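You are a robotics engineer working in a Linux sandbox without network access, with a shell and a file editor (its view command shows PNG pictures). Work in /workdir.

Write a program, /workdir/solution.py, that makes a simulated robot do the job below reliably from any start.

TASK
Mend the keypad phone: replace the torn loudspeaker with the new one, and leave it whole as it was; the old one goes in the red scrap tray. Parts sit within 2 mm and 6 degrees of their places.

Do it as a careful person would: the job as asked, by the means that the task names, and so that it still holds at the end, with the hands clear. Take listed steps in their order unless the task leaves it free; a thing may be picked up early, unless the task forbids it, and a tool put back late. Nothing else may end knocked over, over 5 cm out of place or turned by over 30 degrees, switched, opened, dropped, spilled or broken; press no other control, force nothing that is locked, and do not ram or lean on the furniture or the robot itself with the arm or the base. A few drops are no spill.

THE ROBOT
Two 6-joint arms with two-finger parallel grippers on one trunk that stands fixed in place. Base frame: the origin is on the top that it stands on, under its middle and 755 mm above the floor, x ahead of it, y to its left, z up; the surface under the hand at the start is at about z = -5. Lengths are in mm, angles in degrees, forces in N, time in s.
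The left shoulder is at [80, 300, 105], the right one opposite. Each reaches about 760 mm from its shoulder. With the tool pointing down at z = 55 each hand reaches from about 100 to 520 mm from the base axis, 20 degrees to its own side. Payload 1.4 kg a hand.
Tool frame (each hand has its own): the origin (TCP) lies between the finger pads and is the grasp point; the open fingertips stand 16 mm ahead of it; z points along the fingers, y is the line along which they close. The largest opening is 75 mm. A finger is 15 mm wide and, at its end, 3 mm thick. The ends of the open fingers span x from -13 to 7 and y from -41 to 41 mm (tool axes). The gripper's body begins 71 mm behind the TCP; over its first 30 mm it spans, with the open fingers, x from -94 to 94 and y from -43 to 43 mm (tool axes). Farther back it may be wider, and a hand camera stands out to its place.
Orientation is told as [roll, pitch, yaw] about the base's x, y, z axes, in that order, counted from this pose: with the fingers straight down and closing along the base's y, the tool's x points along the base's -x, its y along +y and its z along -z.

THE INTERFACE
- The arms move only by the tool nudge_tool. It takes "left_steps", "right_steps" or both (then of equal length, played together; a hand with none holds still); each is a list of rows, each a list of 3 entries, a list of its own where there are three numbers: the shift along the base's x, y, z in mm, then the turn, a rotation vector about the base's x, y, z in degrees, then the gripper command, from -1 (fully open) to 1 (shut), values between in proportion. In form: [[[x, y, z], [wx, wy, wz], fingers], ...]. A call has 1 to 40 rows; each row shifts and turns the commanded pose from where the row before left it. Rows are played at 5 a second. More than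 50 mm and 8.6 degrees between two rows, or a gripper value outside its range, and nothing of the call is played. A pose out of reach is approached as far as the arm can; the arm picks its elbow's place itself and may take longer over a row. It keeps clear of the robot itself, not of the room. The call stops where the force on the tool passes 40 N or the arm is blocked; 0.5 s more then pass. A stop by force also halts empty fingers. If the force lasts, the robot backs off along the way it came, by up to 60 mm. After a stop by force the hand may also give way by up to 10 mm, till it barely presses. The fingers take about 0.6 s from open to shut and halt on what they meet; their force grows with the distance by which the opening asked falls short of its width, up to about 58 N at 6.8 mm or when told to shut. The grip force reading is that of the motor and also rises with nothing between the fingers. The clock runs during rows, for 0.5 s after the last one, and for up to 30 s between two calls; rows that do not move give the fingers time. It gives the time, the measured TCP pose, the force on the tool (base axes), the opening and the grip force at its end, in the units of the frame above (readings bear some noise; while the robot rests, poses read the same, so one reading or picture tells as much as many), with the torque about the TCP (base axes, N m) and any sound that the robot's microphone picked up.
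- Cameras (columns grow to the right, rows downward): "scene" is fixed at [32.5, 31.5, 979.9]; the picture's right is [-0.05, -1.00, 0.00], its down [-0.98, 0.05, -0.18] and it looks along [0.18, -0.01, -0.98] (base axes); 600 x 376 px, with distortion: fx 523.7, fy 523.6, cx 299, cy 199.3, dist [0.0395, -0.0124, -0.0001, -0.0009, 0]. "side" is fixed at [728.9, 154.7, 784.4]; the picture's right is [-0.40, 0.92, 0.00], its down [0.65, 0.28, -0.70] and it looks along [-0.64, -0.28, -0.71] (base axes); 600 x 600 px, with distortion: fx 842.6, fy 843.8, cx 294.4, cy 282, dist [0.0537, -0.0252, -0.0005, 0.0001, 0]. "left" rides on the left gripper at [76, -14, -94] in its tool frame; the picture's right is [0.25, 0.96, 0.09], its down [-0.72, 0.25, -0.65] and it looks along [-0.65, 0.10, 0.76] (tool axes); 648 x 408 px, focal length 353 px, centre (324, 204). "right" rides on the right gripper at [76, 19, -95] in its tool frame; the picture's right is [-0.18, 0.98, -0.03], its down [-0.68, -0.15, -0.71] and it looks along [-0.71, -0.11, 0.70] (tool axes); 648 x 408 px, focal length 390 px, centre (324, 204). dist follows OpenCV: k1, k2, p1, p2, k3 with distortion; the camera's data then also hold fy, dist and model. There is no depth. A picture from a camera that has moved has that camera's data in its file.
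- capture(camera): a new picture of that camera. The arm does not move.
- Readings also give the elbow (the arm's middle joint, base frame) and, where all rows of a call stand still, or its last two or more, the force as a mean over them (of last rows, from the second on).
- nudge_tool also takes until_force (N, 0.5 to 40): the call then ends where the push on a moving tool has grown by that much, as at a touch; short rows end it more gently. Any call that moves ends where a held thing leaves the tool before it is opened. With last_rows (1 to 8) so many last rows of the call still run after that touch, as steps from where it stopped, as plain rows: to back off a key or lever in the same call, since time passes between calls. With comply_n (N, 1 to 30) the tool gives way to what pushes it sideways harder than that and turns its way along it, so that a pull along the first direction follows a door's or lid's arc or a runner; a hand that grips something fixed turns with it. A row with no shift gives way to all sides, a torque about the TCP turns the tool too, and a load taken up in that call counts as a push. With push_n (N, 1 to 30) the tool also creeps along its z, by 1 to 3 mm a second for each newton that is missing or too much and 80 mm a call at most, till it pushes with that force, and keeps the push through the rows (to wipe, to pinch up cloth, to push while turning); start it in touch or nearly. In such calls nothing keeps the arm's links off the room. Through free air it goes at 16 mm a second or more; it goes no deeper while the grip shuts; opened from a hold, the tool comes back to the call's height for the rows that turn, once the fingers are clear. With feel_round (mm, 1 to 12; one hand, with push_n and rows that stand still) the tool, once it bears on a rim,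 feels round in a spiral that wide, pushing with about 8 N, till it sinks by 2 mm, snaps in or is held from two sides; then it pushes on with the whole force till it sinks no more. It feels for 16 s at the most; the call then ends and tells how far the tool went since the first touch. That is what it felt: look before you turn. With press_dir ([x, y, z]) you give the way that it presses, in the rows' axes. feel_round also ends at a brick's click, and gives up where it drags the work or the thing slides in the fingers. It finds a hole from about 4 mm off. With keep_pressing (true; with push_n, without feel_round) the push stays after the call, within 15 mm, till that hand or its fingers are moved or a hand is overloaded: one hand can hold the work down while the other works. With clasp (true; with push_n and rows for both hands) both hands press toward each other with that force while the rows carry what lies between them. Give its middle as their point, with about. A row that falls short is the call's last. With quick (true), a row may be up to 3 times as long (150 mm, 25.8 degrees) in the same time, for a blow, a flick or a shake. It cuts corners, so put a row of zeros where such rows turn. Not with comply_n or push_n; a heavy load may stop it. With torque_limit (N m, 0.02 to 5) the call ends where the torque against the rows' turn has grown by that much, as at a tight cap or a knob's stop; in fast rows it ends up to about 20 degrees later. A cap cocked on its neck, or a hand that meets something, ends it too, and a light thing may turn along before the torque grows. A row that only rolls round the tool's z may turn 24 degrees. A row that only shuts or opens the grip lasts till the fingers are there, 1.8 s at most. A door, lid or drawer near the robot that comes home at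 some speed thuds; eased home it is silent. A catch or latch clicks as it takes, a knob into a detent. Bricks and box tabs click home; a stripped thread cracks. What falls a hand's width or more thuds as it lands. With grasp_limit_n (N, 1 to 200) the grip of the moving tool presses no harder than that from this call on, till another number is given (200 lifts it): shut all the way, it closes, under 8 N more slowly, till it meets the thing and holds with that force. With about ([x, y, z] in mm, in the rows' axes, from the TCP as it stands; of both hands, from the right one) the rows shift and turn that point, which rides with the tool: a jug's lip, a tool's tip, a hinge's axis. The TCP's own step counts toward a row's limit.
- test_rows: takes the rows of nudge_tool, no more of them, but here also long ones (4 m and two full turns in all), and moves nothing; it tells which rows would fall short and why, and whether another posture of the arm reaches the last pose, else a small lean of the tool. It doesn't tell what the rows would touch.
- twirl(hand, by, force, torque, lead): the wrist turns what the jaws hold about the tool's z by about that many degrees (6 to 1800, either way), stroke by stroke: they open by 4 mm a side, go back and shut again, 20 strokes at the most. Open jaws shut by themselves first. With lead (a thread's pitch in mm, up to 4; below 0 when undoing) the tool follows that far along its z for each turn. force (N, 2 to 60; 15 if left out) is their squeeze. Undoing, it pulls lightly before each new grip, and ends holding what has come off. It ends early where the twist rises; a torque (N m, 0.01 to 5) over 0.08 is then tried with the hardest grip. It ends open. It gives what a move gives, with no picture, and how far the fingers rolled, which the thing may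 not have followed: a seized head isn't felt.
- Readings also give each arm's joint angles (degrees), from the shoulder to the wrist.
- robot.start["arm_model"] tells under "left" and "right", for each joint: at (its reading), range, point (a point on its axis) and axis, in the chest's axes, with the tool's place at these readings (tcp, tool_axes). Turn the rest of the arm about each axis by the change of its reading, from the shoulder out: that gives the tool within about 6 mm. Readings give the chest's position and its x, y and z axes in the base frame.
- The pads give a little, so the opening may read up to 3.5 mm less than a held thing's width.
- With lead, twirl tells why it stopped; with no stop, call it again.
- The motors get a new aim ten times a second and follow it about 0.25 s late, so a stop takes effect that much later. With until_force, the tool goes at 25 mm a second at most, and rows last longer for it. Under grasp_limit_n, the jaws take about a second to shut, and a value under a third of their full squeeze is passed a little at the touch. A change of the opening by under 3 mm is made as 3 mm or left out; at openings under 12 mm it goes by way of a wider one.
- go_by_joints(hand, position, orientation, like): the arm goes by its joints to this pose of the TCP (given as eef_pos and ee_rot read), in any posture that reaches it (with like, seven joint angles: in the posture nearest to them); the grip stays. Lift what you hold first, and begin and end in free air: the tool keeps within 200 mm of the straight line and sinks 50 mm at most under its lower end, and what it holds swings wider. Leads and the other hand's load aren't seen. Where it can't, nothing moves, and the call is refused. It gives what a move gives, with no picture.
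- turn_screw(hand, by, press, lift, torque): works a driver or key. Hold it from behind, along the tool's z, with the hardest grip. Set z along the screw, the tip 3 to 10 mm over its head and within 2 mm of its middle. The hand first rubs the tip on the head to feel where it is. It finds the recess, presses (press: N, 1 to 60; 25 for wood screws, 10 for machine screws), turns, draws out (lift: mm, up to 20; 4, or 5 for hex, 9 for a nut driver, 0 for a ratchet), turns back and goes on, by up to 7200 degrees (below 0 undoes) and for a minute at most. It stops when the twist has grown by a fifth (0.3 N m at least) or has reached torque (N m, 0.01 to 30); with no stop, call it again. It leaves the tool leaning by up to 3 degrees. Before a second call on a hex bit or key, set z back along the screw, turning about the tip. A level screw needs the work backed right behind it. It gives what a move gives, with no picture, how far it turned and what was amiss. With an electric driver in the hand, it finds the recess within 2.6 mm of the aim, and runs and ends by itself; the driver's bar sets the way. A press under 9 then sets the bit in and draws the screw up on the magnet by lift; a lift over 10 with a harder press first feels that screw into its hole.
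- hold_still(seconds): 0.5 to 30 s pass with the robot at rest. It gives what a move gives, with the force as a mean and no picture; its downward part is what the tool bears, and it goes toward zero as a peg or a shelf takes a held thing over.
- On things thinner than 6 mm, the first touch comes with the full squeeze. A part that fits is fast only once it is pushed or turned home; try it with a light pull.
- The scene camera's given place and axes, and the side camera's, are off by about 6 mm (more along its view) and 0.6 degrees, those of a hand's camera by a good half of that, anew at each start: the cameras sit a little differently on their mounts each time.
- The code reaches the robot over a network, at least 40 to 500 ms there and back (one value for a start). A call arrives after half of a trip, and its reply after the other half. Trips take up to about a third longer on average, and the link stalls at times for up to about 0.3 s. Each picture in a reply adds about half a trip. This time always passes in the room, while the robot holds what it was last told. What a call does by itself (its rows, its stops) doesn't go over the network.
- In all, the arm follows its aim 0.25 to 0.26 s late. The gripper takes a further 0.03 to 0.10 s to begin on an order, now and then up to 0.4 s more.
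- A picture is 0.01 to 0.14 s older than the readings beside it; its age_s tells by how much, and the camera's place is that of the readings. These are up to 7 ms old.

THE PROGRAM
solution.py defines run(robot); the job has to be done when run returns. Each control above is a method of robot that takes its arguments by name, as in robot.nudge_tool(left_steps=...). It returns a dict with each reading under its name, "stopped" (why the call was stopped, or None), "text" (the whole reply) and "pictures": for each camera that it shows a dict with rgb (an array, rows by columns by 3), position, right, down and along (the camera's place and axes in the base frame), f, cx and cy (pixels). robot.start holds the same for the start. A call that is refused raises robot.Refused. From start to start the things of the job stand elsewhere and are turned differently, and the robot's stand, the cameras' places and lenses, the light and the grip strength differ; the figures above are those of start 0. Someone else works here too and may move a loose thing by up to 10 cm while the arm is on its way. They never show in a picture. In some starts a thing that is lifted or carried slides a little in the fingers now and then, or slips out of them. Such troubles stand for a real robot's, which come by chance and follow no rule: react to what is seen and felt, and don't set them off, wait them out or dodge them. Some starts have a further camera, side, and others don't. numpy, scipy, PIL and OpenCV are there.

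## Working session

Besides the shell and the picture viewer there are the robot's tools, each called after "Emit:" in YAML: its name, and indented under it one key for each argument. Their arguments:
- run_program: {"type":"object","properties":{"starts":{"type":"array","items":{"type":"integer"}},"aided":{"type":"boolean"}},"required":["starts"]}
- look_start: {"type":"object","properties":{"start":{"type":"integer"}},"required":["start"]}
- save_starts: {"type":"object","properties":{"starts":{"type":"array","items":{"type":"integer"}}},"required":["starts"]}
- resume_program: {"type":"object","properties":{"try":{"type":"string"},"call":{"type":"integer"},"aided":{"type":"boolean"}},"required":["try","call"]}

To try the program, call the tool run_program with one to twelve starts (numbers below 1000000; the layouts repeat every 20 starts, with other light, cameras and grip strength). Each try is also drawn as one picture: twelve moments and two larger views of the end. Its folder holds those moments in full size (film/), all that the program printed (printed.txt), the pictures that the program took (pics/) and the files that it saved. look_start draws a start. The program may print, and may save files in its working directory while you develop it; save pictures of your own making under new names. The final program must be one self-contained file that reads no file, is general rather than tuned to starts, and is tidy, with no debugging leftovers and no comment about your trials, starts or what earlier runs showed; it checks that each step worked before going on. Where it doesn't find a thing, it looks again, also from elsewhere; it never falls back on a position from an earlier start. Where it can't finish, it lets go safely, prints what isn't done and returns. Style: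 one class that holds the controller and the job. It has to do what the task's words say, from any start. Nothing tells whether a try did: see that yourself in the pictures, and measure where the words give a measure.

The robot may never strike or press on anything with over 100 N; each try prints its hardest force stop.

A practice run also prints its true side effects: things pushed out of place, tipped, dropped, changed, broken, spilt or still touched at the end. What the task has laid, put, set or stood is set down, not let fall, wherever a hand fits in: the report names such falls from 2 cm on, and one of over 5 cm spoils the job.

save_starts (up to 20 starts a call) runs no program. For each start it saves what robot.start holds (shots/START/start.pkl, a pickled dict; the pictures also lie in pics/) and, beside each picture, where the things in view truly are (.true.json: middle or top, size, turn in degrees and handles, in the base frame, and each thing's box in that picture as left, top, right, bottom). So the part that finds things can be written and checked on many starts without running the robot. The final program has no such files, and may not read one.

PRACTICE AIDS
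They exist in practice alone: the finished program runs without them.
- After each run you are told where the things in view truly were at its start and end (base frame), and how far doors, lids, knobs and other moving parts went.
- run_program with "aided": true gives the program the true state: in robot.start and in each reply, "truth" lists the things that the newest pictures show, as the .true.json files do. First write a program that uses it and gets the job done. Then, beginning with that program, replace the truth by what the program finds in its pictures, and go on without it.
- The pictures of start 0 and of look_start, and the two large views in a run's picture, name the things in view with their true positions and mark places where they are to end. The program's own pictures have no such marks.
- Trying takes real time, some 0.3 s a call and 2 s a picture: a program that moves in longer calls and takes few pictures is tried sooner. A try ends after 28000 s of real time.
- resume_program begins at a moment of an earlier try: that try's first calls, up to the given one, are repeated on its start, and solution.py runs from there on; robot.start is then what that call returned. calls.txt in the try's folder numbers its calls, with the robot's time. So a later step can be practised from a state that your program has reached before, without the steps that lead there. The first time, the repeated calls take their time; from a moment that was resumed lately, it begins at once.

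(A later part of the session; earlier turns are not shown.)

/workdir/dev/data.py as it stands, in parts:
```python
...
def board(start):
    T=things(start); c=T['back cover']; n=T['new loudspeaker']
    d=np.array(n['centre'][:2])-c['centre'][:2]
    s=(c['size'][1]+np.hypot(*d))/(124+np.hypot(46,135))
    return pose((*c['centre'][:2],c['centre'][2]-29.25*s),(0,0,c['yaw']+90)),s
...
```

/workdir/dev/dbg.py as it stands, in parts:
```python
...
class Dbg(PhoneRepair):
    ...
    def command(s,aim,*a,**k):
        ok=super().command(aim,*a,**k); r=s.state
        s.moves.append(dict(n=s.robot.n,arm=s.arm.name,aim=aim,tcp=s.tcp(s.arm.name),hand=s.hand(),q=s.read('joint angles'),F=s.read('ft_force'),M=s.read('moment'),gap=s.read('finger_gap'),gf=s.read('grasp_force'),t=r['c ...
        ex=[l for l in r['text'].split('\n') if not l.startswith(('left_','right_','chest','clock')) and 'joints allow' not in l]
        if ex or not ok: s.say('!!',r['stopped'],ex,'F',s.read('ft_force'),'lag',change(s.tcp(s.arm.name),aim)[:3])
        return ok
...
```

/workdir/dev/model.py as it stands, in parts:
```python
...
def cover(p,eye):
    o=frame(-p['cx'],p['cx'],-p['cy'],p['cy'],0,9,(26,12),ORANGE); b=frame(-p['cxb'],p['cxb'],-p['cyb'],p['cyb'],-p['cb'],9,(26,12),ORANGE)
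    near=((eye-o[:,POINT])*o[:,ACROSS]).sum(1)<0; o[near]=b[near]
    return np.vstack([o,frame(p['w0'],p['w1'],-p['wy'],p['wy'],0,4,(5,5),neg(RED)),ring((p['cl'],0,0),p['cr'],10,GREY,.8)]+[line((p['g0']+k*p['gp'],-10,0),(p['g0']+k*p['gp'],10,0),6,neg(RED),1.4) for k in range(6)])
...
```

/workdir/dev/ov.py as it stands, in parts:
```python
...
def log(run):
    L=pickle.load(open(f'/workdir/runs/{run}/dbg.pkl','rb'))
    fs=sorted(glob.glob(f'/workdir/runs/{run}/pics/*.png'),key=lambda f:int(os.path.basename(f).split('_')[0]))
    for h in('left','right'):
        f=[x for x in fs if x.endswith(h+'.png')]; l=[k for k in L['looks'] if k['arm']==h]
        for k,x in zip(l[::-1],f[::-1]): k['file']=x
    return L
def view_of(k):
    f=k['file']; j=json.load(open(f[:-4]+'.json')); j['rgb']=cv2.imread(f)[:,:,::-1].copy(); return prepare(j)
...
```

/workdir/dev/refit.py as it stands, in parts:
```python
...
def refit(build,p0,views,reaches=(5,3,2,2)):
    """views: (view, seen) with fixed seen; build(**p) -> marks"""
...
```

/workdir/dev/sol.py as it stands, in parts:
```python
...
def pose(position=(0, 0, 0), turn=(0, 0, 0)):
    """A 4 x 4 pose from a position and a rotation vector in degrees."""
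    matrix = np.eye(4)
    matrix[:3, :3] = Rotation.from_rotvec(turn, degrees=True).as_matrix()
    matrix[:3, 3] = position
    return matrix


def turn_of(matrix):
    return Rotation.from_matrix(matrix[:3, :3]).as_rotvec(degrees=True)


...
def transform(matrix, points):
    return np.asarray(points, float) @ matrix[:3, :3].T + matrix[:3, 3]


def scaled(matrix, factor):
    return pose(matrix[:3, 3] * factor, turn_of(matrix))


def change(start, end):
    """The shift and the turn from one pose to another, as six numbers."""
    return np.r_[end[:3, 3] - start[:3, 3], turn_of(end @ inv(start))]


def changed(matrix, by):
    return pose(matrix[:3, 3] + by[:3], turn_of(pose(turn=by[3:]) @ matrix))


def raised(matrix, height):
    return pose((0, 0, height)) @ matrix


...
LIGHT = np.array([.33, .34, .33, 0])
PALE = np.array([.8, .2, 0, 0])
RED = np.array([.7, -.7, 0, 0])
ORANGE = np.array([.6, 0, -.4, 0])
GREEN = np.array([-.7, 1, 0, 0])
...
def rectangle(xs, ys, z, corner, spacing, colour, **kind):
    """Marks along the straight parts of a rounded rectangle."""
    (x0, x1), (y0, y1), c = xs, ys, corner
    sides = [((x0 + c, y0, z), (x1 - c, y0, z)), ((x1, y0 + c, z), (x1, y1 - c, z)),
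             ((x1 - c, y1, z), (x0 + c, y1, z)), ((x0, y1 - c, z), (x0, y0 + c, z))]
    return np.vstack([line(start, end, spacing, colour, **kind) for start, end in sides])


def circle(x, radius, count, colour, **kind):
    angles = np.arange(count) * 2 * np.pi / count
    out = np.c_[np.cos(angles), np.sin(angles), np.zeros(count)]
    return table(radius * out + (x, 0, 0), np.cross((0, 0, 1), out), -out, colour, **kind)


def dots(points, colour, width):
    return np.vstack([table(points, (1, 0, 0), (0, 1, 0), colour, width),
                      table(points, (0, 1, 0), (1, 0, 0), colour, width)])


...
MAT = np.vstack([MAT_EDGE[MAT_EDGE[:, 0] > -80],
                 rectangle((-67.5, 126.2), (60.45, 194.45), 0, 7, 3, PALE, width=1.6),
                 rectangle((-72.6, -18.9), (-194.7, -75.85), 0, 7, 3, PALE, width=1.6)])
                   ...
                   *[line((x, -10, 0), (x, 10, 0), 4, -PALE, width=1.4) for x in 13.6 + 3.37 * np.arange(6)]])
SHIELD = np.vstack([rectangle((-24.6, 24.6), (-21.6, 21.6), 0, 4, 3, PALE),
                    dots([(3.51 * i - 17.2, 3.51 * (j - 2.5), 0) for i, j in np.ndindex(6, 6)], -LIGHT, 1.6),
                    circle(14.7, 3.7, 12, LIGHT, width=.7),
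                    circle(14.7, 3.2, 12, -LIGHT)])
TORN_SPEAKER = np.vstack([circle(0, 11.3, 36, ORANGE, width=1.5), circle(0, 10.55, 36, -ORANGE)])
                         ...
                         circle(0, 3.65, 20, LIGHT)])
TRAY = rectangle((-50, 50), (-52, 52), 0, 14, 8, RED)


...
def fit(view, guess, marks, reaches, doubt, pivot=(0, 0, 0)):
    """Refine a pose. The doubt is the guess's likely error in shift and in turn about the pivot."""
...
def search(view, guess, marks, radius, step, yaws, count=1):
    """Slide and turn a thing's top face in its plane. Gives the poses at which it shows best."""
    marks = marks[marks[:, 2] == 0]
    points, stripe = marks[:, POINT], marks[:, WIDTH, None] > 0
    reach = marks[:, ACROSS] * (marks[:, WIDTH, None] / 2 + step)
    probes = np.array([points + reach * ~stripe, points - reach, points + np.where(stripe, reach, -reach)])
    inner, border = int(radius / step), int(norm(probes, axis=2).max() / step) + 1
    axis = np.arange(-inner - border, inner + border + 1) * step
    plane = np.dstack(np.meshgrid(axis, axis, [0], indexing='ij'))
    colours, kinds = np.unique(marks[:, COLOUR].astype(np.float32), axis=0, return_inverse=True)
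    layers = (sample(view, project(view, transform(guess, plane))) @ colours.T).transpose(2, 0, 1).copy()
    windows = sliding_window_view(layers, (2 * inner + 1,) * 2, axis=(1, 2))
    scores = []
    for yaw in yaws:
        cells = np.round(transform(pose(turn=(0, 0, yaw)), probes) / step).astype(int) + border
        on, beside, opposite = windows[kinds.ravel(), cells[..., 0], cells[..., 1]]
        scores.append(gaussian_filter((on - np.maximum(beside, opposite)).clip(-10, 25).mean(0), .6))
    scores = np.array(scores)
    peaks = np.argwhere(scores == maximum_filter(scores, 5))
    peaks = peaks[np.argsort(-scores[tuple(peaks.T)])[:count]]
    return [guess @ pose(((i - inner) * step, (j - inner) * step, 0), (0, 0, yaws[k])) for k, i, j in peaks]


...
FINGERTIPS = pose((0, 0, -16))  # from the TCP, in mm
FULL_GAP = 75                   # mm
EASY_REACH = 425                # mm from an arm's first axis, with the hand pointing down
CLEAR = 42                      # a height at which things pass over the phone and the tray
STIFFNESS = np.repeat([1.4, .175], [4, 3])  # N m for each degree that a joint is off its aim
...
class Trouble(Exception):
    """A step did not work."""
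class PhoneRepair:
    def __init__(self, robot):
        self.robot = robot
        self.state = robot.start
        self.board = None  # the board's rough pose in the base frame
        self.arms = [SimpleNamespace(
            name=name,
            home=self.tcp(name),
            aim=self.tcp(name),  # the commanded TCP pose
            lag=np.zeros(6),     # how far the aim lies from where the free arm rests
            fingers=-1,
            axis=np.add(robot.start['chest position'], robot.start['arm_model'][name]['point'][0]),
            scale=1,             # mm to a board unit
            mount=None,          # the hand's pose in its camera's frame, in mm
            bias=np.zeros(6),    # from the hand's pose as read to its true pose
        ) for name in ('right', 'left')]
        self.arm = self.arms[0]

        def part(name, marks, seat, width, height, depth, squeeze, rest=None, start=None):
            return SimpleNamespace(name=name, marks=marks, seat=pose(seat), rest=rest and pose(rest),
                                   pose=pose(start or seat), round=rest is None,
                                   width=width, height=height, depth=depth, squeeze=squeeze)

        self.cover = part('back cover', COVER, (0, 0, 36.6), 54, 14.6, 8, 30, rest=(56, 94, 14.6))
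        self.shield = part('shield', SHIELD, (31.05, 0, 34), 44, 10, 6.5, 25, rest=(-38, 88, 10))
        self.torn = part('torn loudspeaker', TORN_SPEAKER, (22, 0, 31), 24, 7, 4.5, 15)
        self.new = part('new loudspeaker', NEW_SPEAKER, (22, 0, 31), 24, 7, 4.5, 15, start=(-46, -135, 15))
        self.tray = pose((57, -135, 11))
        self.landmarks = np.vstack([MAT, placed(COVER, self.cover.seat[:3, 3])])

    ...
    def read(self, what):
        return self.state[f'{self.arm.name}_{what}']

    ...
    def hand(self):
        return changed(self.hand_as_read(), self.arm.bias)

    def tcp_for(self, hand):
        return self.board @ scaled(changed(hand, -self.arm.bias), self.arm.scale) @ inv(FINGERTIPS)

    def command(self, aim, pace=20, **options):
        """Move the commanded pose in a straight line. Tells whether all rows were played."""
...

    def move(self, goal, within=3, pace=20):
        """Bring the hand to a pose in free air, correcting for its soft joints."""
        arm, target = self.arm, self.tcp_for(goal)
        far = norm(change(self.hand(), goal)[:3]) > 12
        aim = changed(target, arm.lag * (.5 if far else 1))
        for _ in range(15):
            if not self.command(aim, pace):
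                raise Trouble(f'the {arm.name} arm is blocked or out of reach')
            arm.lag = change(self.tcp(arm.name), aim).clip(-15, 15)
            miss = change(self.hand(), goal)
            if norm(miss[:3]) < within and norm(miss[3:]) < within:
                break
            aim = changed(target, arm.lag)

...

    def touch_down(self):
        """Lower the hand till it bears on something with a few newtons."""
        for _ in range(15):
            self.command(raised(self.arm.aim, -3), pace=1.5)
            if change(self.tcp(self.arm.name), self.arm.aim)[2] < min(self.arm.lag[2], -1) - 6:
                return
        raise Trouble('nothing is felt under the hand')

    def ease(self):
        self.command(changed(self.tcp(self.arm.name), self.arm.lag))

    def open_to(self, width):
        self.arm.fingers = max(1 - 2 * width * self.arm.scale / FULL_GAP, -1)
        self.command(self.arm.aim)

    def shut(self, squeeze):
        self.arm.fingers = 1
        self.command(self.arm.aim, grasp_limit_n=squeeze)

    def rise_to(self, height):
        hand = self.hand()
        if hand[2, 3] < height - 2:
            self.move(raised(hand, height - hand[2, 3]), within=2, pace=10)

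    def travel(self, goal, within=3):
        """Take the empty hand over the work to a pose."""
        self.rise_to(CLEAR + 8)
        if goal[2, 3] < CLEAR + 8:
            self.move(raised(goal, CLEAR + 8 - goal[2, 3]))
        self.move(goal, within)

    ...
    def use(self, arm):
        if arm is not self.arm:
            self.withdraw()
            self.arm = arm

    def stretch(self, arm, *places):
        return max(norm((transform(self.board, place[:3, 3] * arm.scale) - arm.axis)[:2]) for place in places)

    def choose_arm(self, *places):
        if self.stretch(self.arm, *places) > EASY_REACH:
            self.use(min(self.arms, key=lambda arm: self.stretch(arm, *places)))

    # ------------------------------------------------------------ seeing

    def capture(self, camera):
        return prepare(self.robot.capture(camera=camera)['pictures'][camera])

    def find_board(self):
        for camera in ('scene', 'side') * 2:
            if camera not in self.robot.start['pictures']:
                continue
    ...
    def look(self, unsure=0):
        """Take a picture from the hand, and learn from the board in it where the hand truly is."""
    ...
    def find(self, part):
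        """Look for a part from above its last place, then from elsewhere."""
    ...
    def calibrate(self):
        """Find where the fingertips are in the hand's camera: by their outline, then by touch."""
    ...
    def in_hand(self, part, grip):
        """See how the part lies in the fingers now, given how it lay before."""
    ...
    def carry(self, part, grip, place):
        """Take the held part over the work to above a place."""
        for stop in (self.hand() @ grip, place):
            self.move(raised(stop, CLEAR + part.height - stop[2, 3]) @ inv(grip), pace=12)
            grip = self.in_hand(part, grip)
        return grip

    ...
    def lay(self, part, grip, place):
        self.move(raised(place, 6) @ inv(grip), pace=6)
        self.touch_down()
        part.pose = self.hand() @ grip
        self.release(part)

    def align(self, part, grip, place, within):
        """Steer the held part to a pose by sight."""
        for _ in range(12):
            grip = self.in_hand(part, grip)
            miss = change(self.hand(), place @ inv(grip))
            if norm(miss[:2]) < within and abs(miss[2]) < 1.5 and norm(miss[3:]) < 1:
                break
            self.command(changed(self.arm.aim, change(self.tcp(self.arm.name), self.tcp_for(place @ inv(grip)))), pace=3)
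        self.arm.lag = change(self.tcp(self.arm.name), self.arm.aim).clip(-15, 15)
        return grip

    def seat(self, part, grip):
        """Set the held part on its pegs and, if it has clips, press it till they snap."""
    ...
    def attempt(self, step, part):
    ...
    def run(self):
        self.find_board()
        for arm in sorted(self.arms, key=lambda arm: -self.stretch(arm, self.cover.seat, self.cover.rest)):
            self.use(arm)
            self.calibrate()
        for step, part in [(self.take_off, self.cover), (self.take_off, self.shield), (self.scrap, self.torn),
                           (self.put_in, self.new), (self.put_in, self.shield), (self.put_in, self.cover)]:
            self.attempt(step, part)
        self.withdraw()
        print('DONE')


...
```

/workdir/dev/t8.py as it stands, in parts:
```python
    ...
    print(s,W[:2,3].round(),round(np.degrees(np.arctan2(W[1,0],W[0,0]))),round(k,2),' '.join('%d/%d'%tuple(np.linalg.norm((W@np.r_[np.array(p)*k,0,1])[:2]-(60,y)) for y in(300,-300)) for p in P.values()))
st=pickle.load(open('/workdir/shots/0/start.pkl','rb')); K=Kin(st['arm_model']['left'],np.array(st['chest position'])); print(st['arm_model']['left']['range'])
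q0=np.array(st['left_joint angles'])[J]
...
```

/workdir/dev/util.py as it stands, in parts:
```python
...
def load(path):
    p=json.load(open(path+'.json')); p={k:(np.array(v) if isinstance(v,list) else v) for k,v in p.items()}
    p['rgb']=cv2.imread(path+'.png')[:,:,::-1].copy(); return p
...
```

```bash
cd /workdir/dev && python3 - <<'E'
import pickle,numpy as np
st=pickle.load(open('/workdir/shots/0/start.pkl','rb')); print(st['arm_model']['left'])
h=open('head.py').read()
h=h.replace("""SHIELD = np.vstack([rectangle((-24.6, 24.6), (-21.6, 21.6), 0, 4, 3, PALE),
                    dots([(3.51 * i - 17.2, 3.51 * (j - 2.5), 0) for i, j in np.ndindex(6, 6)], -LIGHT, 1.6),
                    circle(14.7, 3.7, 12, LIGHT, width=.7),
                    circle(14.7, 3.2, 12, -LIGHT)])""","""SHIELD = np.vstack([rectangle((-24.8, 24.8), (-22.1, 22.1), -1.7, 4, 3, PALE),
                    dots([(3.5 * i - 17.05, 3.54 * (j - 2.5), 0) for i, j in np.ndindex(6, 6)], -LIGHT, 1.6),
                    circle(14.85, 3.7, 12, LIGHT, width=.7),
                    circle(14.85, 3.1, 12, -LIGHT)])""")
h=h.replace("marks = marks[marks[:, 2] == 0]","marks = marks[marks[:, 2] > -2]")
h=h.replace("TRAY = rectangle((-50, 50), (-52, 52), 0, 14, 8, RED)\n","").replace("RED = np.array([.7, -.7, 0, 0])\n","")
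open('head.py','w').write(h)
E
cat head.py tail.py > sol.py; cat > t9.py <<'E'
from refit import *
runs=['015_start0','015_start2','015_start4','015_start17']
V=[]
for run in runs:
    for k in log(run)['looks']:
        for p in k['parts'][-1:]:
            if p['name']=='shield' and p['ok'] and k['n']<300:
                v=view_of(k); f=fit(v,search(v,p['seen'],SHIELD,9,.6,[0])[0],SHIELD,(5,3,2),(5,8)); T=inv(k['seen'])@f.seen
                if T[2,3]<15: V.append((v,f.seen))
                if T[2,3]<37: print(run[9:],k['n'],round(f.share,2),T[:3,3].round(1),turn_of(T).round(1))
refit(lambda a,b,c,d:rectangle((a,b),(c,d),-1.7,4,3,PALE),dict(a=-24.8,b=24.8,c=-22.1,d=22.1),V)
E
python3 t9.py
```

```text
{'at': [0.38, 25.7, 0.0, 76.79, 79.03, 89.76, 0.45], 'range': [[-148.0, 173.0], [-88.0, 118.0], [0.0, 0.0], [2.0, 175.0], [-88.0, 88.0], [2.0, 178.0], [-118.0, 118.0]], 'point': [[60.0, 300.0, -40.9], [80.0, 299.8, 0.0], [80.0, 299.8, 0.0], [194.5, 299.1, 237.9], [446.7, 297.4, 243.5], [484.2, 297.2, 168.5], [443.8, 297.3, 134.2]], 'axis': [[0.0, 0.0, -1.0], [0.0066, 1.0, 0.0], [0.0, 0.0, 0.0], [0.0066, 1.0, 0.0], [0.0066, 1.0, 0.0], [0.9996, -0.0066, -0.0266], [0.0267, 0.0041, 0.9996]], 'slides': [False, False, False, False, False, False, False], 'tcp': [396.3, 296.7, 4.5], 'tool_axes': [[-0.9996, -0.0014, 0.0267], [-0.0015, 1.0, -0.004], [-0.0267, -0.0041, -0.9996]]}
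0 89 0.92 [31.1  0.1 33.7] [-0.2  0.  -0.1]
0 93 0.92 [31.   0.  33.9] [-0.3  0.1 -0.1]
0 100 0.87 [31.2  0.1 33.6] [-0.2  0.  -0.1]
0 109 0.88 [31.2  0.1 33.6] [-0.3  0.1 -0.3]
0 128 1.0 [-37.2  89.6   8.6] [-0.1 -0.7 -0.3]
0 213 1.0 [-37.4  89.3   8.6] [ 0.  -0.6 -0.2]
0 218 1.0 [-37.3  89.3   8.8] [ 0.1 -0.5 -0.1]
0 226 0.9 [-37.5  88.5   9. ] [-0.2 -0.4 -0.4]
0 232 0.92 [-37.4  90.    9. ] [ 0.1 -0.4 -0.4]
0 257 0.85 [32.9  1.5 36.8] [ 0.3  0.1 -0.1]
0 279 0.92 [31.5  3.1 35.6] [-2.2 -0.1  0.3]
0 286 0.91 [31.4  3.  36. ] [-2.2  0.1  0.3]
0 298 0.86 [31.3  3.4 36. ] [-2.3  0.1  0.4]
2 86 0.95 [31.  -0.  33.9] [-0.1  0.  -0.1]
2 90 0.92 [31.1 -0.  33.8] [-0.1  0.  -0.1]
2 100 0.89 [31.2  0.  33.7] [-0.3 -0.1 -0.2]
2 126 1.0 [-37.2  87.4   8.7] [-0.1 -0.6 -0. ]
2 225 1.0 [-37.3  87.2   8.8] [ 0.2 -0.6  0.1]
2 231 1.0 [-37.2  87.2   8.9] [ 0.2 -0.6  0.2]
2 238 0.94 [-37.3  87.5   9.2] [-0.1 -0.5  0.2]
2 257 0.86 [30.7 -0.2 35. ] [ 0.2 -0.4 -0.2]
2 270 0.95 [31.  -0.1 34.1] [ 0.1  0.  -0.2]
2 275 0.93 [31.  -0.1 34.1] [-0.   0.  -0.2]
2 280 0.86 [31.1 -0.2 33.9] [-0.2  0.1 -0.3]
4 86 0.92 [31.1  0.  33.7] [-0.2 -0.  -0.1]
4 90 0.92 [31.1  0.  33.7] [-0.2 -0.1 -0.1]
4 95 0.88 [31.2  0.  33.7] [-0.1  0.1 -0.1]
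4 126 1.0 [-37.8  88.3   8.7] [-0.1 -0.7  0. ]
4 225 1.0 [-37.9  88.3   8.8] [-0.1 -0.6 -0. ]
4 230 1.0 [-37.7  88.3   8.7] [-0.  -0.7  0. ]
4 234 0.95 [-37.7  88.3   8.9] [ 0.  -0.7  0. ]
4 245 0.91 [31.5 -0.3 36.1] [ 0.7 -0.2 -0. ]
4 252 0.89 [30.8 -0.1 34.8] [ 0.3 -0.4 -0. ]
4 267 0.93 [31.1  0.  33.7] [-0.2 -0.1 -0.1]
17 137 0.93 [30.7 -0.  34.2] [-0.2  0.3 -0.1]
17 142 0.92 [30.8 -0.  34.1] [-0.2  0.3 -0.1]
17 147 0.87 [31.  -0.  33.8] [-0.3  0.2 -0.2]
17 179 1.0 [-36.5  87.5   8.9] [ 0.  -0.8 -0.3]
17 257 0.99 [-36.5  87.5   8.9] [ 0.  -0.8 -0.3]
17 262 0.99 [-36.3  87.4   8.8] [-0.  -0.7 -0.4]
17 268 0.95 [-36.4  86.5   8.9] [ 0.  -0.3 -0.6]
17 285 0.9 [31.  -0.3 34.9] [-0.4 -0.3 -0.1]
17 299 0.94 [30.7 -0.  34.2] [-0.2  0.2 -0.1]
a=-24.79(0.01) b=24.89(0.01) c=-22.09(0.01) d=22.10(0.01) med 0.088 17
```

```bash
cd /workdir/dev && python3 - <<'E'
t=open('tail.py').read()
a=t.index("    def move(self, goal"); b=t.index("    def touch_down")
t=t[:a]+'''    def kinematics(self, arm, angles):
        """The TCP's pose at these joint angles, and how a degree of each joint changes it."""
        link, joints = pose(self.chest), []
        for point, axis, at, angle in zip(arm.model['point'], arm.model['axis'], arm.model['at'], angles):
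            joints.append((transform(link, point), link[:3, :3] @ axis))
            link = link @ pose(point, np.multiply(axis, angle - at)) @ pose(np.negative(point))
        tcp = link @ pose(arm.model['tcp'], turn_of(arm.home))
        return tcp, np.transpose([np.r_[np.radians(np.cross(axis, tcp[:3, 3] - point)), axis] for point, axis in joints])

    def reaches(self, arm, hand):
        angles, (low, high) = arm.model['at'], np.transpose(arm.model['range'])
        for _ in range(25):
            tcp, jacobian = self.kinematics(arm, angles)
            miss = change(tcp, self.tcp_for(hand, arm))
            if norm(miss) < .1:
                return True
            angles = np.clip(angles + np.linalg.lstsq(jacobian, miss, None)[0].clip(-15, 15), low + 3, high - 3)
        return False

    def reachable(self, hand):
        """The pose with the least outward lean of the fingers that brings it within reach."""
        out = hand[:3, 3] - transform(inv(self.board), self.chest + self.arm.model['point'][0])
        axis = np.cross(out, (0, 0, 1)) / norm(out[:2])
        for lean in range(0, 31, 2):
            leaning = changed(hand, np.r_[0, 0, 0, lean * axis])
            if self.reaches(self.arm, leaning):
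                return leaning
        raise Trouble(f'the {self.arm.name} arm does not reach that far')

    def move(self, goal, within=3, pace=20):
        """Bring the hand to a pose in free air, correcting for its soft joints."""
        goal = self.reachable(goal)
        arm, target = self.arm, self.tcp_for(goal, self.arm)
        far = norm(change(self.hand(), goal)[:3]) > 12
        aim = changed(target, arm.lag * (.5 if far else 1))
        for _ in range(15):
            if not self.command(aim, pace):
                raise Trouble(f'the {arm.name} arm was stopped')
            arm.lag = change(self.tcp(arm.name), aim).clip(-15, 15)
            miss = change(self.hand(), goal)
            if norm(miss[:3]) < within and norm(miss[3:]) < within:
                break
            aim = changed(target, arm.lag)

    def give(self):
        """How far the aim must shift and turn for each newton that the hand is to pull straight up."""
        jacobian = self.kinematics(self.arm, self.read('joint angles'))[1]
        return jacobian @ (np.degrees(jacobian[2]) / 1000 / STIFFNESS)

'''+t[b:]
t=t.replace('''    def tcp_for(self, hand):
        return self.board @ scaled(changed(hand, -self.arm.bias), self.arm.scale) @ inv(FINGERTIPS)''','''    def tcp_for(self, hand, arm):
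        return self.board @ scaled(changed(hand, -arm.bias), arm.scale) @ inv(FINGERTIPS)''')
t=t.replace("self.tcp_for(place @ inv(grip))","self.tcp_for(place @ inv(grip), self.arm)")
t=t.replace("axis=np.add(robot.start['chest position'], robot.start['arm_model'][name]['point'][0]),","model=robot.start['arm_model'][name],")
t=t.replace("        self.board = None ","        self.chest = np.array(robot.start['chest position'])\n        self.board = None ")
a=t.index("    def stretch(self"); b=t.index("    # ------------------------------------------------------------ seeing")
t=t[:a]+'''    def headroom(self, arm, *places):
        """A score for how high above these places the arm can go with its hand pointing down."""
        return sum(self.reaches(arm, pose((*place[:2, 3], z))) for place in places for z in range(10, 80, 10))

    def choose_arm(self, *places):
        self.use(max(self.arms, key=lambda arm: (self.headroom(arm, *places), arm is self.arm)))

'''+t[b:]
t=t.replace("-self.stretch(arm, self.cover.seat","self.headroom(arm, self.cover.seat")
t=t.replace("EASY_REACH = 425                # mm from an arm's first axis, with the hand pointing down\n","")
t=t.replace("(31.05, 0, 34), 44, 10, 6.5, 25, rest=(-38, 88, 10)","(31.05, 0, 33.85), 44, 10, 6.5, 25, rest=(-39, 88, 9)").replace("rest=(56, 94, 14.6)","rest=(59, 94, 14.6)")
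open('tail.py','w').write(t)
E
cat head.py tail.py > sol.py; cat > ../solution.py <<'E'
import sys; sys.path.insert(0,'/workdir/dev')
import dbg
from sol import *
def phone_z(d):
    r=d.robot.capture(camera=d.arm.name); t=d.robot.truth
    return t['phone body']['centre'][2]
def grip_at(d,part,x):
    d.find(part)
    at=lambda h: pose(part.pose[:3,3]+(x,0,h))
    d.open_to(part.width+12); d.travel(at(6),within=2); d.look(); d.move(at(3),within=1.5,pace=5); d.move(at(-part.depth),within=1,pace=4)
    d.shut(45); return d.in_hand(part,inv(d.hand())@part.pose)
def trial(d,part,x):
    grip=grip_at(d,part,x); z0=phone_z(d)
    start,give=d.arm.aim,d.give(); B=d.board[:3,:3].T; hist=[]
    for force in np.arange(2,36,1.):
        d.command(changed(start,give*force),pace=2)
        if 'pop' in d.state['text'] or d.state['stopped']: break
        hist.append(np.r_[change(d.tcp(d.arm.name),d.arm.aim)[2]/give[2],B@d.read('ft_force'),B@d.read('moment')*100])
    d.ease()
    grip=d.in_hand(part,grip); z=phone_z(d)-z0
    print('X',part.name[:6],d.arm.name[0],'x',round(-grip[0,3]),'F',round(hist[-1][0],1),np.mean(hist[-3:],0)[1:6].round().astype(int),'PHONE' if z>1 else 'ok',z,round(part.pose[2,3]-part.seat[2,3]),'pitch',round(turn_of(grip)[1],1))
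    return grip,z>1
def back(d,part,grip):
    grip=d.carry(part,grip,part.seat); grip=d.align(part,grip,raised(part.seat,10),.6)
    if d.seat(part,grip): return
    d.shut(20); d.travel(pose((part.seat[0,3]*.5,0,part.seat[2,3]+10))); d.touch_down(); start,give=d.arm.aim,d.give()
    for force in range(2,31,2):
        d.command(changed(start,-give*force),pace=3)
        if 'snap' in d.state['text']: break
    print('X press',force); d.ease(); d.rise_to(55)
    if force==30: raise Trouble('no snap')
def job(d):
    d.find_board(); d.choose_arm(d.cover.seat,d.cover.rest); d.calibrate()
    for x in (0,35,-35):
        grip,bad=trial(d,d.cover,x)
        if x!=-35 or bad: back(d,d.cover,grip)
    if not bad: d.lay(d.cover,d.carry(d.cover,grip,d.cover.rest),d.cover.rest)
    d.attempt(d.take_off,d.cover); d.landmarks=MAT
    for x in (-15,0,15):
        grip,bad=trial(d,d.shield,x); back(d,d.shield,grip)
def run(robot): dbg.run(robot,job)
E
sed -i 's/\[-6:\]/[-9:]/' dbg.py
```

```text
(no output)
```

Emit:
run_program:
  starts: [8,17,0,12,5,10]
  aided: true

```text
start 8: the program ran to its end; ended at 133 s after 138 calls; force stops 0; side effects: keypad battery is still touched; picture: runs/016_start8/film.png
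truly, at the start (base frame, mm): new loudspeaker middle [223.0, -220.0, 10.0], turned -88.0 degrees; phone body middle [262.0, -91.0, 20.0], turned -88.0 degrees; back cover middle [262.0, -91.0, 27.0], turned -88.0 degrees; red scrap tray top [320.0, -217.0, 4.0], turned -88.0 degrees; parcel scale tare button middle [506.0, -305.0, 13.0], slid to -0.0 (shut 0.0, open 2.0); scrap tray middle [320.0, -217.0, 11.0], turned -88.0 degrees; bare phone case middle [287.0, 335.0, -1.0], turned -88.0 degrees; sponge middle [280.0, -337.0, 10.0]; empty yellow-topped sleeve middle [288.0, 218.0, -5.0]; sealer time dial middle [370.0, 465.0, 28.0], turned to -45.0 degrees (shut -45.0, open 45.0); bare phone case middle [259.0, 438.0, -1.0], turned -91.0 degrees; heat sealer middle [540.0, 381.0, 51.0], turned -89.0 degrees; parcel scale middle [597.0, -260.0, 3.0], turned -97.0 degrees; curing lamp start key middle [520.0, -94.0, 56.0], slid to -0.0 (shut 0.0, open 2.0); print key middle [548.0, 91.0, 76.0], slid to -0.0 (shut 0.0, open 2.0); repair board middle [302.0, -90.0, 6.0], turned -88.0 degrees
truly, at the end (base frame, mm): new loudspeaker middle [223.0, -220.0, 10.0], turned -88.0 degrees; phone battery middle [237.0, -92.0, 26.0], turned -88.0 degrees; phone body middle [262.0, -91.0, 20.0], turned -88.0 degrees; speaker shield middle [291.0, -90.0, 27.0], turned -88.0 degrees; back cover middle [255.0, -128.0, 21.0], turned -99.0 degrees; red scrap tray top [320.0, -217.0, 4.0], turned -88.0 degrees; repair board middle [302.0, -90.0, 6.0], turned -88.0 degrees; scrap tray middle [320.0, -217.0, 11.0], turned -88.0 degrees; bare phone case middle [287.0, 335.0, -1.0], turned -88.0 degrees; empty yellow-topped sleeve middle [288.0, 218.0, -5.0]; sealer time dial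 middle [370.0, 465.0, 28.0], turned to -45.0 degrees (shut -45.0, open 45.0); bare phone case middle [259.0, 438.0, -1.0], turned -91.0 degrees; heat sealer middle [540.0, 381.0, 51.0], turned -89.0 degrees; sponge middle [280.0, -337.0, 10.0]; print key middle [548.0, 91.0, 76.0], slid to -0.0 (shut 0.0, open 2.0); curing lamp start key middle [520.0, -94.0, 56.0], slid to -0.0 (shut 0.0, open 2.0)
truly, parts that move: parcel scale tare button slides from 0 (shut) to 2 (open) mm: -0 at the start, -0 to -0 on the way, -0 at the end; sealer time dial turns from -45 (shut) to 45 (open) degrees: -45 at the start, -45 to -45 on the way, -45 at the end; curing lamp start key slides from 0 (shut) to 2 (open) mm: -0 at the start, -0 to -0 on the way, -0 at the end; print key slides from 0 (shut) to 2 (open) mm: -0 at the start, -0 to -0 on the way, -0 at the end; label printer lid turns from 0 (shut) to 105 (open) degrees: -0 at the start, -0 to -0 on the way, -0 at the end
  File "solution.py", line 36, in job
    if x!=-35 or bad: back(d,d.cover,grip)
                      ~~~~^^^^^^^^^^^^^^^^
  File "solution.py", line 26, in back
    d.shut(20); d.travel(pose((part.seat[0,3]*.5,0,part.seat[2,3]+10))); d.touch_down(); start,give=d.arm.aim,
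                                                                         ~~~~~~~~~~~~^^
  File "/workdir/dev/sol.py", line 397, in touch_down
    raise Trouble('nothing is felt under the hand')
sol.Trouble: nothing is felt under the hand 
calls 138 looks 27 sim 132.4 real 158 clicks 0

start 17: the program ran to its end; ended at 89 s after 117 calls; force stops 0; side effects: keypad cover is still touched; picture: runs/016_start17/film.png
truly, at the start (base frame, mm): new loudspeaker middle [190.0, -110.0, 17.0], turned -84.0 degrees; phone body middle [224.0, 34.0, 28.0], turned -84.0 degrees; back cover middle [224.0, 34.0, 36.0], turned -84.0 degrees; red scrap tray top [297.0, -100.0, 9.0], turned -84.0 degrees; print key middle [507.0, 218.0, 81.0], slid to -0.0 (shut 0.0, open 2.0); parcel scale tare button middle [481.0, -198.0, 18.0], slid to -0.0 (shut 0.0, open 2.0); label printer middle [523.0, 248.0, 40.0], turned -84.0 degrees; sponge middle [273.0, -229.0, 15.0]; label printer lid middle [572.0, 253.0, 85.0], turned to -0.0 degrees (shut 0.0, open 105.0); label roll middle [572.0, 253.0, 45.0], turned -84.0 degrees; empty yellow-topped sleeve middle [238.0, 325.0, 0.0]; scrap tray middle [297.0, -100.0, 15.0], turned -84.0 degrees; parcel scale middle [559.0, -133.0, 8.0], turned -83.0 degrees; curing lamp drawer middle [520.0, 67.0, 12.0], slid to 0.0 (shut 0.0, open 175.0); label printer cord middle [660.0, 297.0, 14.0]; curing lamp start key middle [493.0, 32.0, 61.0], slid to -0.0 (shut 0.0, open 2.0)
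truly, at the end (base frame, mm): new loudspeaker middle [190.0, -110.0, 17.0], turned -84.0 degrees; phone body middle [224.0, 34.0, 28.0], turned -84.0 degrees; back cover middle [199.0, 27.0, 53.0], turned -84.0 degrees; red scrap tray top [297.0, -99.0, 9.0], turned -84.0 degrees; repair board middle [268.0, 39.0, 12.0], turned -84.0 degrees; parcel scale tare button middle [481.0, -198.0, 18.0], slid to -0.0 (shut 0.0, open 2.0); scrap tray middle [297.0, -99.0, 15.0], turned -84.0 degrees; sponge middle [273.0, -229.0, 15.0]; parcel scale middle [559.0, -133.0, 8.0], turned -83.0 degrees; curing lamp start key middle [493.0, 32.0, 61.0], slid to -0.0 (shut 0.0, open 2.0); empty yellow-topped sleeve middle [238.0, 325.0, 0.0]; curing lamp drawer middle [520.0, 67.0, 12.0], slid to 0.0 (shut 0.0, open 175.0); print key middle [507.0, 218.0, 81.0], slid to -0.0 (shut 0.0, open 2.0); curing lamp middle [555.0, 70.0, 30.0], turned -84.0 degrees; label printer middle [523.0, 248.0, 40.0], turned -84.0 degrees; bare phone case middle [174.0, 429.0, 4.0], turned -79.0 degrees
truly, parts that move: print key slides from 0 (shut) to 2 (open) mm: -0 at the start, -0 to -0 on the way, -0 at the end; parcel scale tare button slides from 0 (shut) to 2 (open) mm: -0 at the start, -0 to -0 on the way, -0 at the end; label printer lid turns from 0 (shut) to 105 (open) degrees: -0 at the start, -0 to -0 on the way, -0 at the end; curing lamp drawer slides from 0 (shut) to 175 (open) mm: 0 at the start, 0 to 0 on the way, 0 at the end; curing lamp start key slides from 0 (shut) to 2 (open) mm: -0 at the start, -0 to -0 on the way, -0 at the end
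  File "/workdir/dev/dbg.py", line 48, in g
    try: return f(s,*a,**k)
                ~^^^^^^^^^^
  File "/workdir/dev/sol.py", line 645, in seat
    self.touch_down()
    ~~~~~~~~~~~~~~~^^
  File "/workdir/dev/sol.py", line 397, in touch_down
    raise Trouble('nothing is felt under the hand')
sol.Trouble: nothing is felt under the hand 
calls 117 looks 34 sim 89.0 real 116 clicks 0

start 0: the program ran to its end; ended at 120 s after 145 calls; force stops 0; side effects: keypad battery is still touched; picture: runs/016_start0/film.png
truly, at the start (base frame, mm): new loudspeaker middle [205.0, -163.0, 11.0], turned -94.0 degrees; phone body middle [257.0, -40.0, 21.0], turned -94.0 degrees; back cover middle [257.0, -40.0, 28.0], turned -94.0 degrees; red scrap tray top [301.0, -170.0, 5.0], turned -94.0 degrees; parcel scale tare button middle [475.0, -275.0, 14.0], slid to -0.0 (shut 0.0, open 2.0); bare phone case middle [332.0, 355.0, 1.0], turned -90.0 degrees; empty yellow-topped sleeve middle [316.0, 244.0, -4.0]; sponge middle [256.0, -308.0, 11.0]; scrap tray middle [301.0, -170.0, 12.0], turned -94.0 degrees; sealer time dial middle [421.0, 482.0, 29.0], turned to -45.0 degrees (shut -45.0, open 45.0); parcel scale middle [575.0, -295.0, 4.0], turned -134.0 degrees; bare phone case middle [308.0, 465.0, 1.0], turned -96.0 degrees; curing lamp start key middle [518.0, -89.0, 58.0], slid to -0.0 (shut 0.0, open 2.0); sealer arm middle [579.0, 470.0, 147.0], turned to -20.0 degrees (shut -20.0, open 0.0); heat sealer middle [583.0, 382.0, 52.0], turned -94.0 degrees; print key middle [563.0, 93.0, 78.0], slid to -0.0 (shut 0.0, open 2.0)
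truly, at the end (base frame, mm): new loudspeaker middle [205.0, -163.0, 11.0], turned -94.0 degrees; phone battery middle [232.0, -38.0, 27.0], turned -94.0 degrees; phone body middle [257.0, -40.0, 21.0], turned -94.0 degrees; speaker shield middle [286.0, -42.0, 28.0], turned -94.0 degrees; back cover middle [245.0, -74.0, 22.0], turned -104.0 degrees; red scrap tray top [301.0, -170.0, 5.0], turned -94.0 degrees; repair board middle [297.0, -43.0, 7.0], turned -94.0 degrees; scrap tray middle [301.0, -170.0, 12.0], turned -94.0 degrees; bare phone case middle [332.0, 355.0, 1.0], turned -90.0 degrees; empty yellow-topped sleeve middle [316.0, 244.0, -4.0]; sealer time dial middle [421.0, 482.0, 29.0], turned to -45.0 degrees (shut -45.0, open 45.0); bare phone case middle [308.0, 465.0, 1.0], turned -96.0 degrees; sealer arm middle [579.0, 470.0, 147.0], turned to -20.0 degrees (shut -20.0, open 0.0); sponge middle [256.0, -308.0, 11.0]; heat sealer middle [583.0, 382.0, 52.0], turned -94.0 degrees; print key middle [563.0, 93.0, 78.0], slid to -0.0 (shut 0.0, open 2.0)
truly, parts that move: parcel scale tare button slides from 0 (shut) to 2 (open) mm: -0 at the start, -0 to -0 on the way, -0 at the end; sealer time dial turns from -45 (shut) to 45 (open) degrees: -45 at the start, -45 to -45 on the way, -45 at the end; curing lamp start key slides from 0 (shut) to 2 (open) mm: -0 at the start, -0 to -0 on the way, -0 at the end; sealer arm turns from -20 (shut) to 0 (open) degrees: -20 at the start, -20 to -20 on the way, -20 at the end; print key slides from 0 (shut) to 2 (open) mm: -0 at the start, -0 to -0 on the way, -0 at the end; label printer lid turns from 0 (shut) to 105 (open) degrees: -0 at the start, -0 to -0 on the way, -0 at the end
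  File "solution.py", line 36, in job
    if x!=-35 or bad: back(d,d.cover,grip)
                      ~~~~^^^^^^^^^^^^^^^^
  File "solution.py", line 26, in back
    d.shut(20); d.travel(pose((part.seat[0,3]*.5,0,part.seat[2,3]+10))); d.touch_down(); start,give=d.arm.aim,
                                                                         ~~~~~~~~~~~~^^
  File "/workdir/dev/sol.py", line 397, in touch_down
    raise Trouble('nothing is felt under the hand')
sol.Trouble: nothing is felt under the hand 
calls 145 looks 35 sim 120.3 real 159 clicks 0

start 12: the program ran to its end; ended at 132 s after 160 calls; force stops 0; side effects: none; picture: runs/016_start12/film.png
truly, at the start (base frame, mm): new loudspeaker middle [258.0, -128.0, 10.0], turned -80.0 degrees; phone body middle [279.0, 7.0, 20.0], turned -80.0 degrees; back cover middle [279.0, 7.0, 28.0], turned -80.0 degrees; red scrap tray top [355.0, -111.0, 4.0], turned -80.0 degrees; sponge middle [311.0, -255.0, 10.0]; empty yellow-topped sleeve middle [271.0, 299.0, -5.0]; parcel scale tare button middle [526.0, -247.0, 13.0], slid to -0.0 (shut 0.0, open 2.0); print key middle [542.0, 194.0, 76.0], slid to -0.0 (shut 0.0, open 2.0); label printer middle [558.0, 224.0, 35.0], turned -84.0 degrees; bare phone case middle [247.0, 414.0, -1.0], turned -85.0 degrees; label printer lid middle [606.0, 229.0, 80.0], turned to -0.0 degrees (shut 0.0, open 105.0); scrap tray middle [355.0, -111.0, 11.0], turned -80.0 degrees; label roll middle [606.0, 229.0, 40.0], turned -84.0 degrees; parcel scale middle [605.0, -183.0, 3.0], turned -84.0 degrees; sealer time dial middle [332.0, 552.0, 28.0], turned to -45.0 degrees (shut -45.0, open 45.0); sealer arm middle [489.0, 569.0, 146.0], turned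 to -20.0 degrees (shut -20.0, open 0.0)
truly, at the end (base frame, mm): new loudspeaker middle [258.0, -128.0, 10.0], turned -80.0 degrees; phone body middle [279.0, 6.0, 20.0], turned -80.0 degrees; back cover middle [275.0, 6.0, 28.0], turned -81.0 degrees; red scrap tray top [355.0, -111.0, 4.0], turned -80.0 degrees; repair board middle [318.0, 13.0, 6.0], turned -80.0 degrees; sponge middle [311.0, -255.0, 10.0]; scrap tray middle [355.0, -111.0, 11.0], turned -80.0 degrees; parcel scale tare button middle [526.0, -247.0, 13.0], slid to -0.0 (shut 0.0, open 2.0); parcel scale middle [605.0, -183.0, 3.0], turned -84.0 degrees; curing lamp start key middle [529.0, 8.0, 56.0], slid to -0.0 (shut 0.0, open 2.0); curing lamp drawer middle [556.0, 43.0, 7.0], slid to 0.0 (shut 0.0, open 175.0); packed phone case middle [642.0, -175.0, 17.0], turned -81.0 degrees; empty yellow-topped sleeve middle [271.0, 299.0, -5.0]; curing lamp middle [591.0, 46.0, 25.0], turned -84.0 degrees; print key middle [542.0, 194.0, 76.0], slid to -0.0 (shut 0.0, open 2.0); label printer middle [558.0, 224.0, 35.0], turned -84.0 degrees
truly, parts that move: parcel scale tare button slides from 0 (shut) to 2 (open) mm: -0 at the start, -0 to -0 on the way, -0 at the end; print key slides from 0 (shut) to 2 (open) mm: -0 at the start, -0 to -0 on the way, -0 at the end; label printer lid turns from 0 (shut) to 105 (open) degrees: -0 at the start, -0 to -0 on the way, -0 at the end; sealer time dial turns from -45 (shut) to 45 (open) degrees: -45 at the start, -45 to -45 on the way, -45 at the end; sealer arm turns from -20 (shut) to 0 (open) degrees: -20 at the start, -20 to -20 on the way, -20 at the end; curing lamp start key slides from 0 (shut) to 2 (open) mm: -0 at the start, -0 to -0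 on the way, -0 at the end; curing lamp drawer slides from 0 (shut) to 175 (open) mm: 0 at the start, 0 to 0 on the way, 0 at the end
    try: (job or Dbg.run)(d)
         ~~~~~~~~~~~~~~~~^^^
  File "solution.py", line 36, in job
    if x!=-35 or bad: back(d,d.cover,grip)
                      ~~~~^^^^^^^^^^^^^^^^
  File "solution.py", line 31, in back
    if force==30: raise Trouble('no snap')
                  ^^^^^^^^^^^^^^^^^^^^^^^^
sol.Trouble: no snap 
calls 160 looks 35 sim 132.1 real 177 clicks 2

start 5: the program ran to its end; ended at 137 s after 158 calls; force stops 0; side effects: none; picture: runs/016_start5/film.png
truly, at the start (base frame, mm): new loudspeaker middle [197.0, -198.0, 9.0], turned -96.0 degrees; phone body middle [257.0, -70.0, 20.0], turned -96.0 degrees; back cover middle [257.0, -70.0, 27.0], turned -96.0 degrees; red scrap tray top [299.0, -209.0, 2.0], turned -96.0 degrees; bare phone case middle [318.0, 339.0, -2.0], turned -92.0 degrees; empty yellow-topped sleeve middle [328.0, 212.0, -6.0]; parcel scale tare button middle [495.0, -369.0, 11.0], slid to -0.0 (shut 0.0, open 2.0); scrap tray middle [299.0, -209.0, 9.0], turned -96.0 degrees; sealer time dial middle [442.0, 446.0, 26.0], turned to -45.0 degrees (shut -45.0, open 45.0); sponge middle [249.0, -337.0, 8.0]; bare phone case middle [296.0, 441.0, -2.0], turned -96.0 degrees; curing lamp start key middle [518.0, -127.0, 55.0], slid to -0.0 (shut 0.0, open 2.0); parcel scale middle [589.0, -328.0, 1.0], turned -99.0 degrees; sealer arm middle [598.0, 429.0, 144.0], turned to -20.0 degrees (shut -20.0, open 0.0); heat sealer middle [599.0, 341.0, 50.0], turned -96.0 degrees; bare phone case middle [338.0, 528.0, -2.0], turned -93.0 degrees
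truly, at the end (base frame, mm): new loudspeaker middle [197.0, -198.0, 9.0], turned -96.0 degrees; phone body middle [257.0, -70.0, 20.0], turned -96.0 degrees; speaker shield middle [287.0, -73.0, 27.0], turned -96.0 degrees; back cover middle [247.0, -74.0, 34.0], turned -96.0 degrees; red scrap tray top [299.0, -209.0, 2.0], turned -96.0 degrees; repair board middle [299.0, -74.0, 5.0], turned -96.0 degrees; bare phone case middle [318.0, 339.0, -2.0], turned -92.0 degrees; empty yellow-topped sleeve middle [328.0, 212.0, -6.0]; sealer time dial middle [442.0, 446.0, 26.0], turned to -45.0 degrees (shut -45.0, open 45.0); scrap tray middle [299.0, -209.0, 9.0], turned -96.0 degrees; bare phone case middle [296.0, 441.0, -2.0], turned -96.0 degrees; sealer arm middle [598.0, 429.0, 144.0], turned to -20.0 degrees (shut -20.0, open 0.0); heat sealer middle [599.0, 341.0, 50.0], turned -96.0 degrees; bare phone case middle [338.0, 528.0, -2.0], turned -93.0 degrees; curing lamp start key middle [518.0, -127.0, 55.0], slid to -0.0 (shut 0.0, open 2.0); sponge middle [249.0, -337.0, 8.0]
truly, parts that move: parcel scale tare button slides from 0 (shut) to 2 (open) mm: -0 at the start, -0 to -0 on the way, -0 at the end; sealer time dial turns from -45 (shut) to 45 (open) degrees: -45 at the start, -45 to -45 on the way, -45 at the end; curing lamp start key slides from 0 (shut) to 2 (open) mm: -0 at the start, -0 to -0 on the way, -0 at the end; sealer arm turns from -20 (shut) to 0 (open) degrees: -20 at the start, -20 to -20 on the way, -20 at the end; print key slides from 0 (shut) to 2 (open) mm: -0 at the start, -0 to -0 on the way, -0 at the end; curing lamp drawer slides from 0 (shut) to 175 (open) mm: 0 at the start, 0 to 0 on the way, 0 at the end
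    try: (job or Dbg.run)(d)
         ~~~~~~~~~~~~~~~~^^^
  File "solution.py", line 36, in job
    if x!=-35 or bad: back(d,d.cover,grip)
                      ~~~~^^^^^^^^^^^^^^^^
  File "solution.py", line 31, in back
    if force==30: raise Trouble('no snap')
                  ^^^^^^^^^^^^^^^^^^^^^^^^
sol.Trouble: no snap 
calls 158 looks 28 sim 137.3 real 167 clicks 2

start 10: the program ran to its end; ended at 181 s after 175 calls; force stops 0; side effects: none; picture: runs/016_start10/film.png
truly, at the start (base frame, mm): new loudspeaker middle [245.0, -207.0, 11.0], turned -89.0 degrees; phone body middle [289.0, -73.0, 22.0], turned -89.0 degrees; back cover middle [289.0, -73.0, 29.0], turned -89.0 degrees; red scrap tray top [348.0, -206.0, 4.0], turned -89.0 degrees; sponge middle [314.0, -340.0, 10.0]; scrap tray middle [348.0, -206.0, 10.0], turned -89.0 degrees; empty yellow-topped sleeve middle [325.0, 216.0, -4.0]; bare phone case middle [299.0, 340.0, 0.0], turned -85.0 degrees; sealer time dial middle [409.0, 462.0, 28.0], turned to -45.0 degrees (shut -45.0, open 45.0); bare phone case middle [298.0, 435.0, 0.0], turned -91.0 degrees; sealer arm middle [567.0, 464.0, 146.0], turned to -20.0 degrees (shut -20.0, open 0.0); parcel scale tare button middle [607.0, -385.0, 13.0], slid to -0.0 (shut 0.0, open 2.0); heat sealer middle [579.0, 377.0, 52.0], turned -89.0 degrees; curing lamp start key middle [555.0, -98.0, 57.0], slid to -0.0 (shut 0.0, open 2.0); repair board middle [331.0, -72.0, 7.0], turned -89.0 degrees; bare phone case middle [297.0, 530.0, 0.0], turned -86.0 degrees
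truly, at the end (base frame, mm): new loudspeaker middle [245.0, -207.0, 11.0], turned -89.0 degrees; phone body middle [289.0, -73.0, 22.0], turned -89.0 degrees; back cover middle [287.0, -76.0, 32.0], turned -87.0 degrees; red scrap tray top [348.0, -206.0, 4.0], turned -89.0 degrees; repair board middle [331.0, -72.0, 7.0], turned -89.0 degrees; sponge middle [314.0, -340.0, 10.0]; scrap tray middle [348.0, -206.0, 10.0], turned -89.0 degrees; parcel scale tare button middle [607.0, -385.0, 13.0], slid to -0.0 (shut 0.0, open 2.0); curing lamp start key middle [555.0, -98.0, 57.0], slid to -0.0 (shut 0.0, open 2.0); parcel scale middle [653.0, -293.0, 3.0], turned -59.0 degrees; curing lamp drawer middle [584.0, -66.0, 7.0], slid to 0.0 (shut 0.0, open 175.0); empty yellow-topped sleeve middle [325.0, 216.0, -4.0]; curing lamp middle [620.0, -65.0, 25.0], turned -89.0 degrees; print key middle [585.0, 86.0, 77.0], slid to -0.0 (shut 0.0, open 2.0); label printer middle [603.0, 114.0, 35.0], turned -89.0 degrees; label printer lid middle [652.0, 115.0, 80.0], turned to -0.0 degrees (shut 0.0, open 105.0)
truly, parts that move: sealer time dial turns from -45 (shut) to 45 (open) degrees: -45 at the start, -45 to -45 on the way, -45 at the end; sealer arm turns from -20 (shut) to 0 (open) degrees: -20 at the start, -20 to -20 on the way, -20 at the end; parcel scale tare button slides from 0 (shut) to 2 (open) mm: -0 at the start, -0 to -0 on the way, -0 at the end; curing lamp start key slides from 0 (shut) to 2 (open) mm: -0 at the start, -0 to -0 on the way, -0 at the end; curing lamp drawer slides from 0 (shut) to 175 (open) mm: 0 at the start, 0 to 0 on the way, 0 at the end; print key slides from 0 (shut) to 2 (open) mm: -0 at the start, -0 to -0 on the way, -0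 at the end; label printer lid turns from 0 (shut) to 105 (open) degrees: -0 at the start, -0 to -0 on the way, -0 at the end
    try: (job or Dbg.run)(d)
         ~~~~~~~~~~~~~~~~^^^
  File "solution.py", line 36, in job
    if x!=-35 or bad: back(d,d.cover,grip)
                      ~~~~^^^^^^^^^^^^^^^^
  File "solution.py", line 31, in back
    if force==30: raise Trouble('no snap')
                  ^^^^^^^^^^^^^^^^^^^^^^^^
sol.Trouble: no snap 
calls 175 looks 35 sim 181.3 real 211 clicks 2
```

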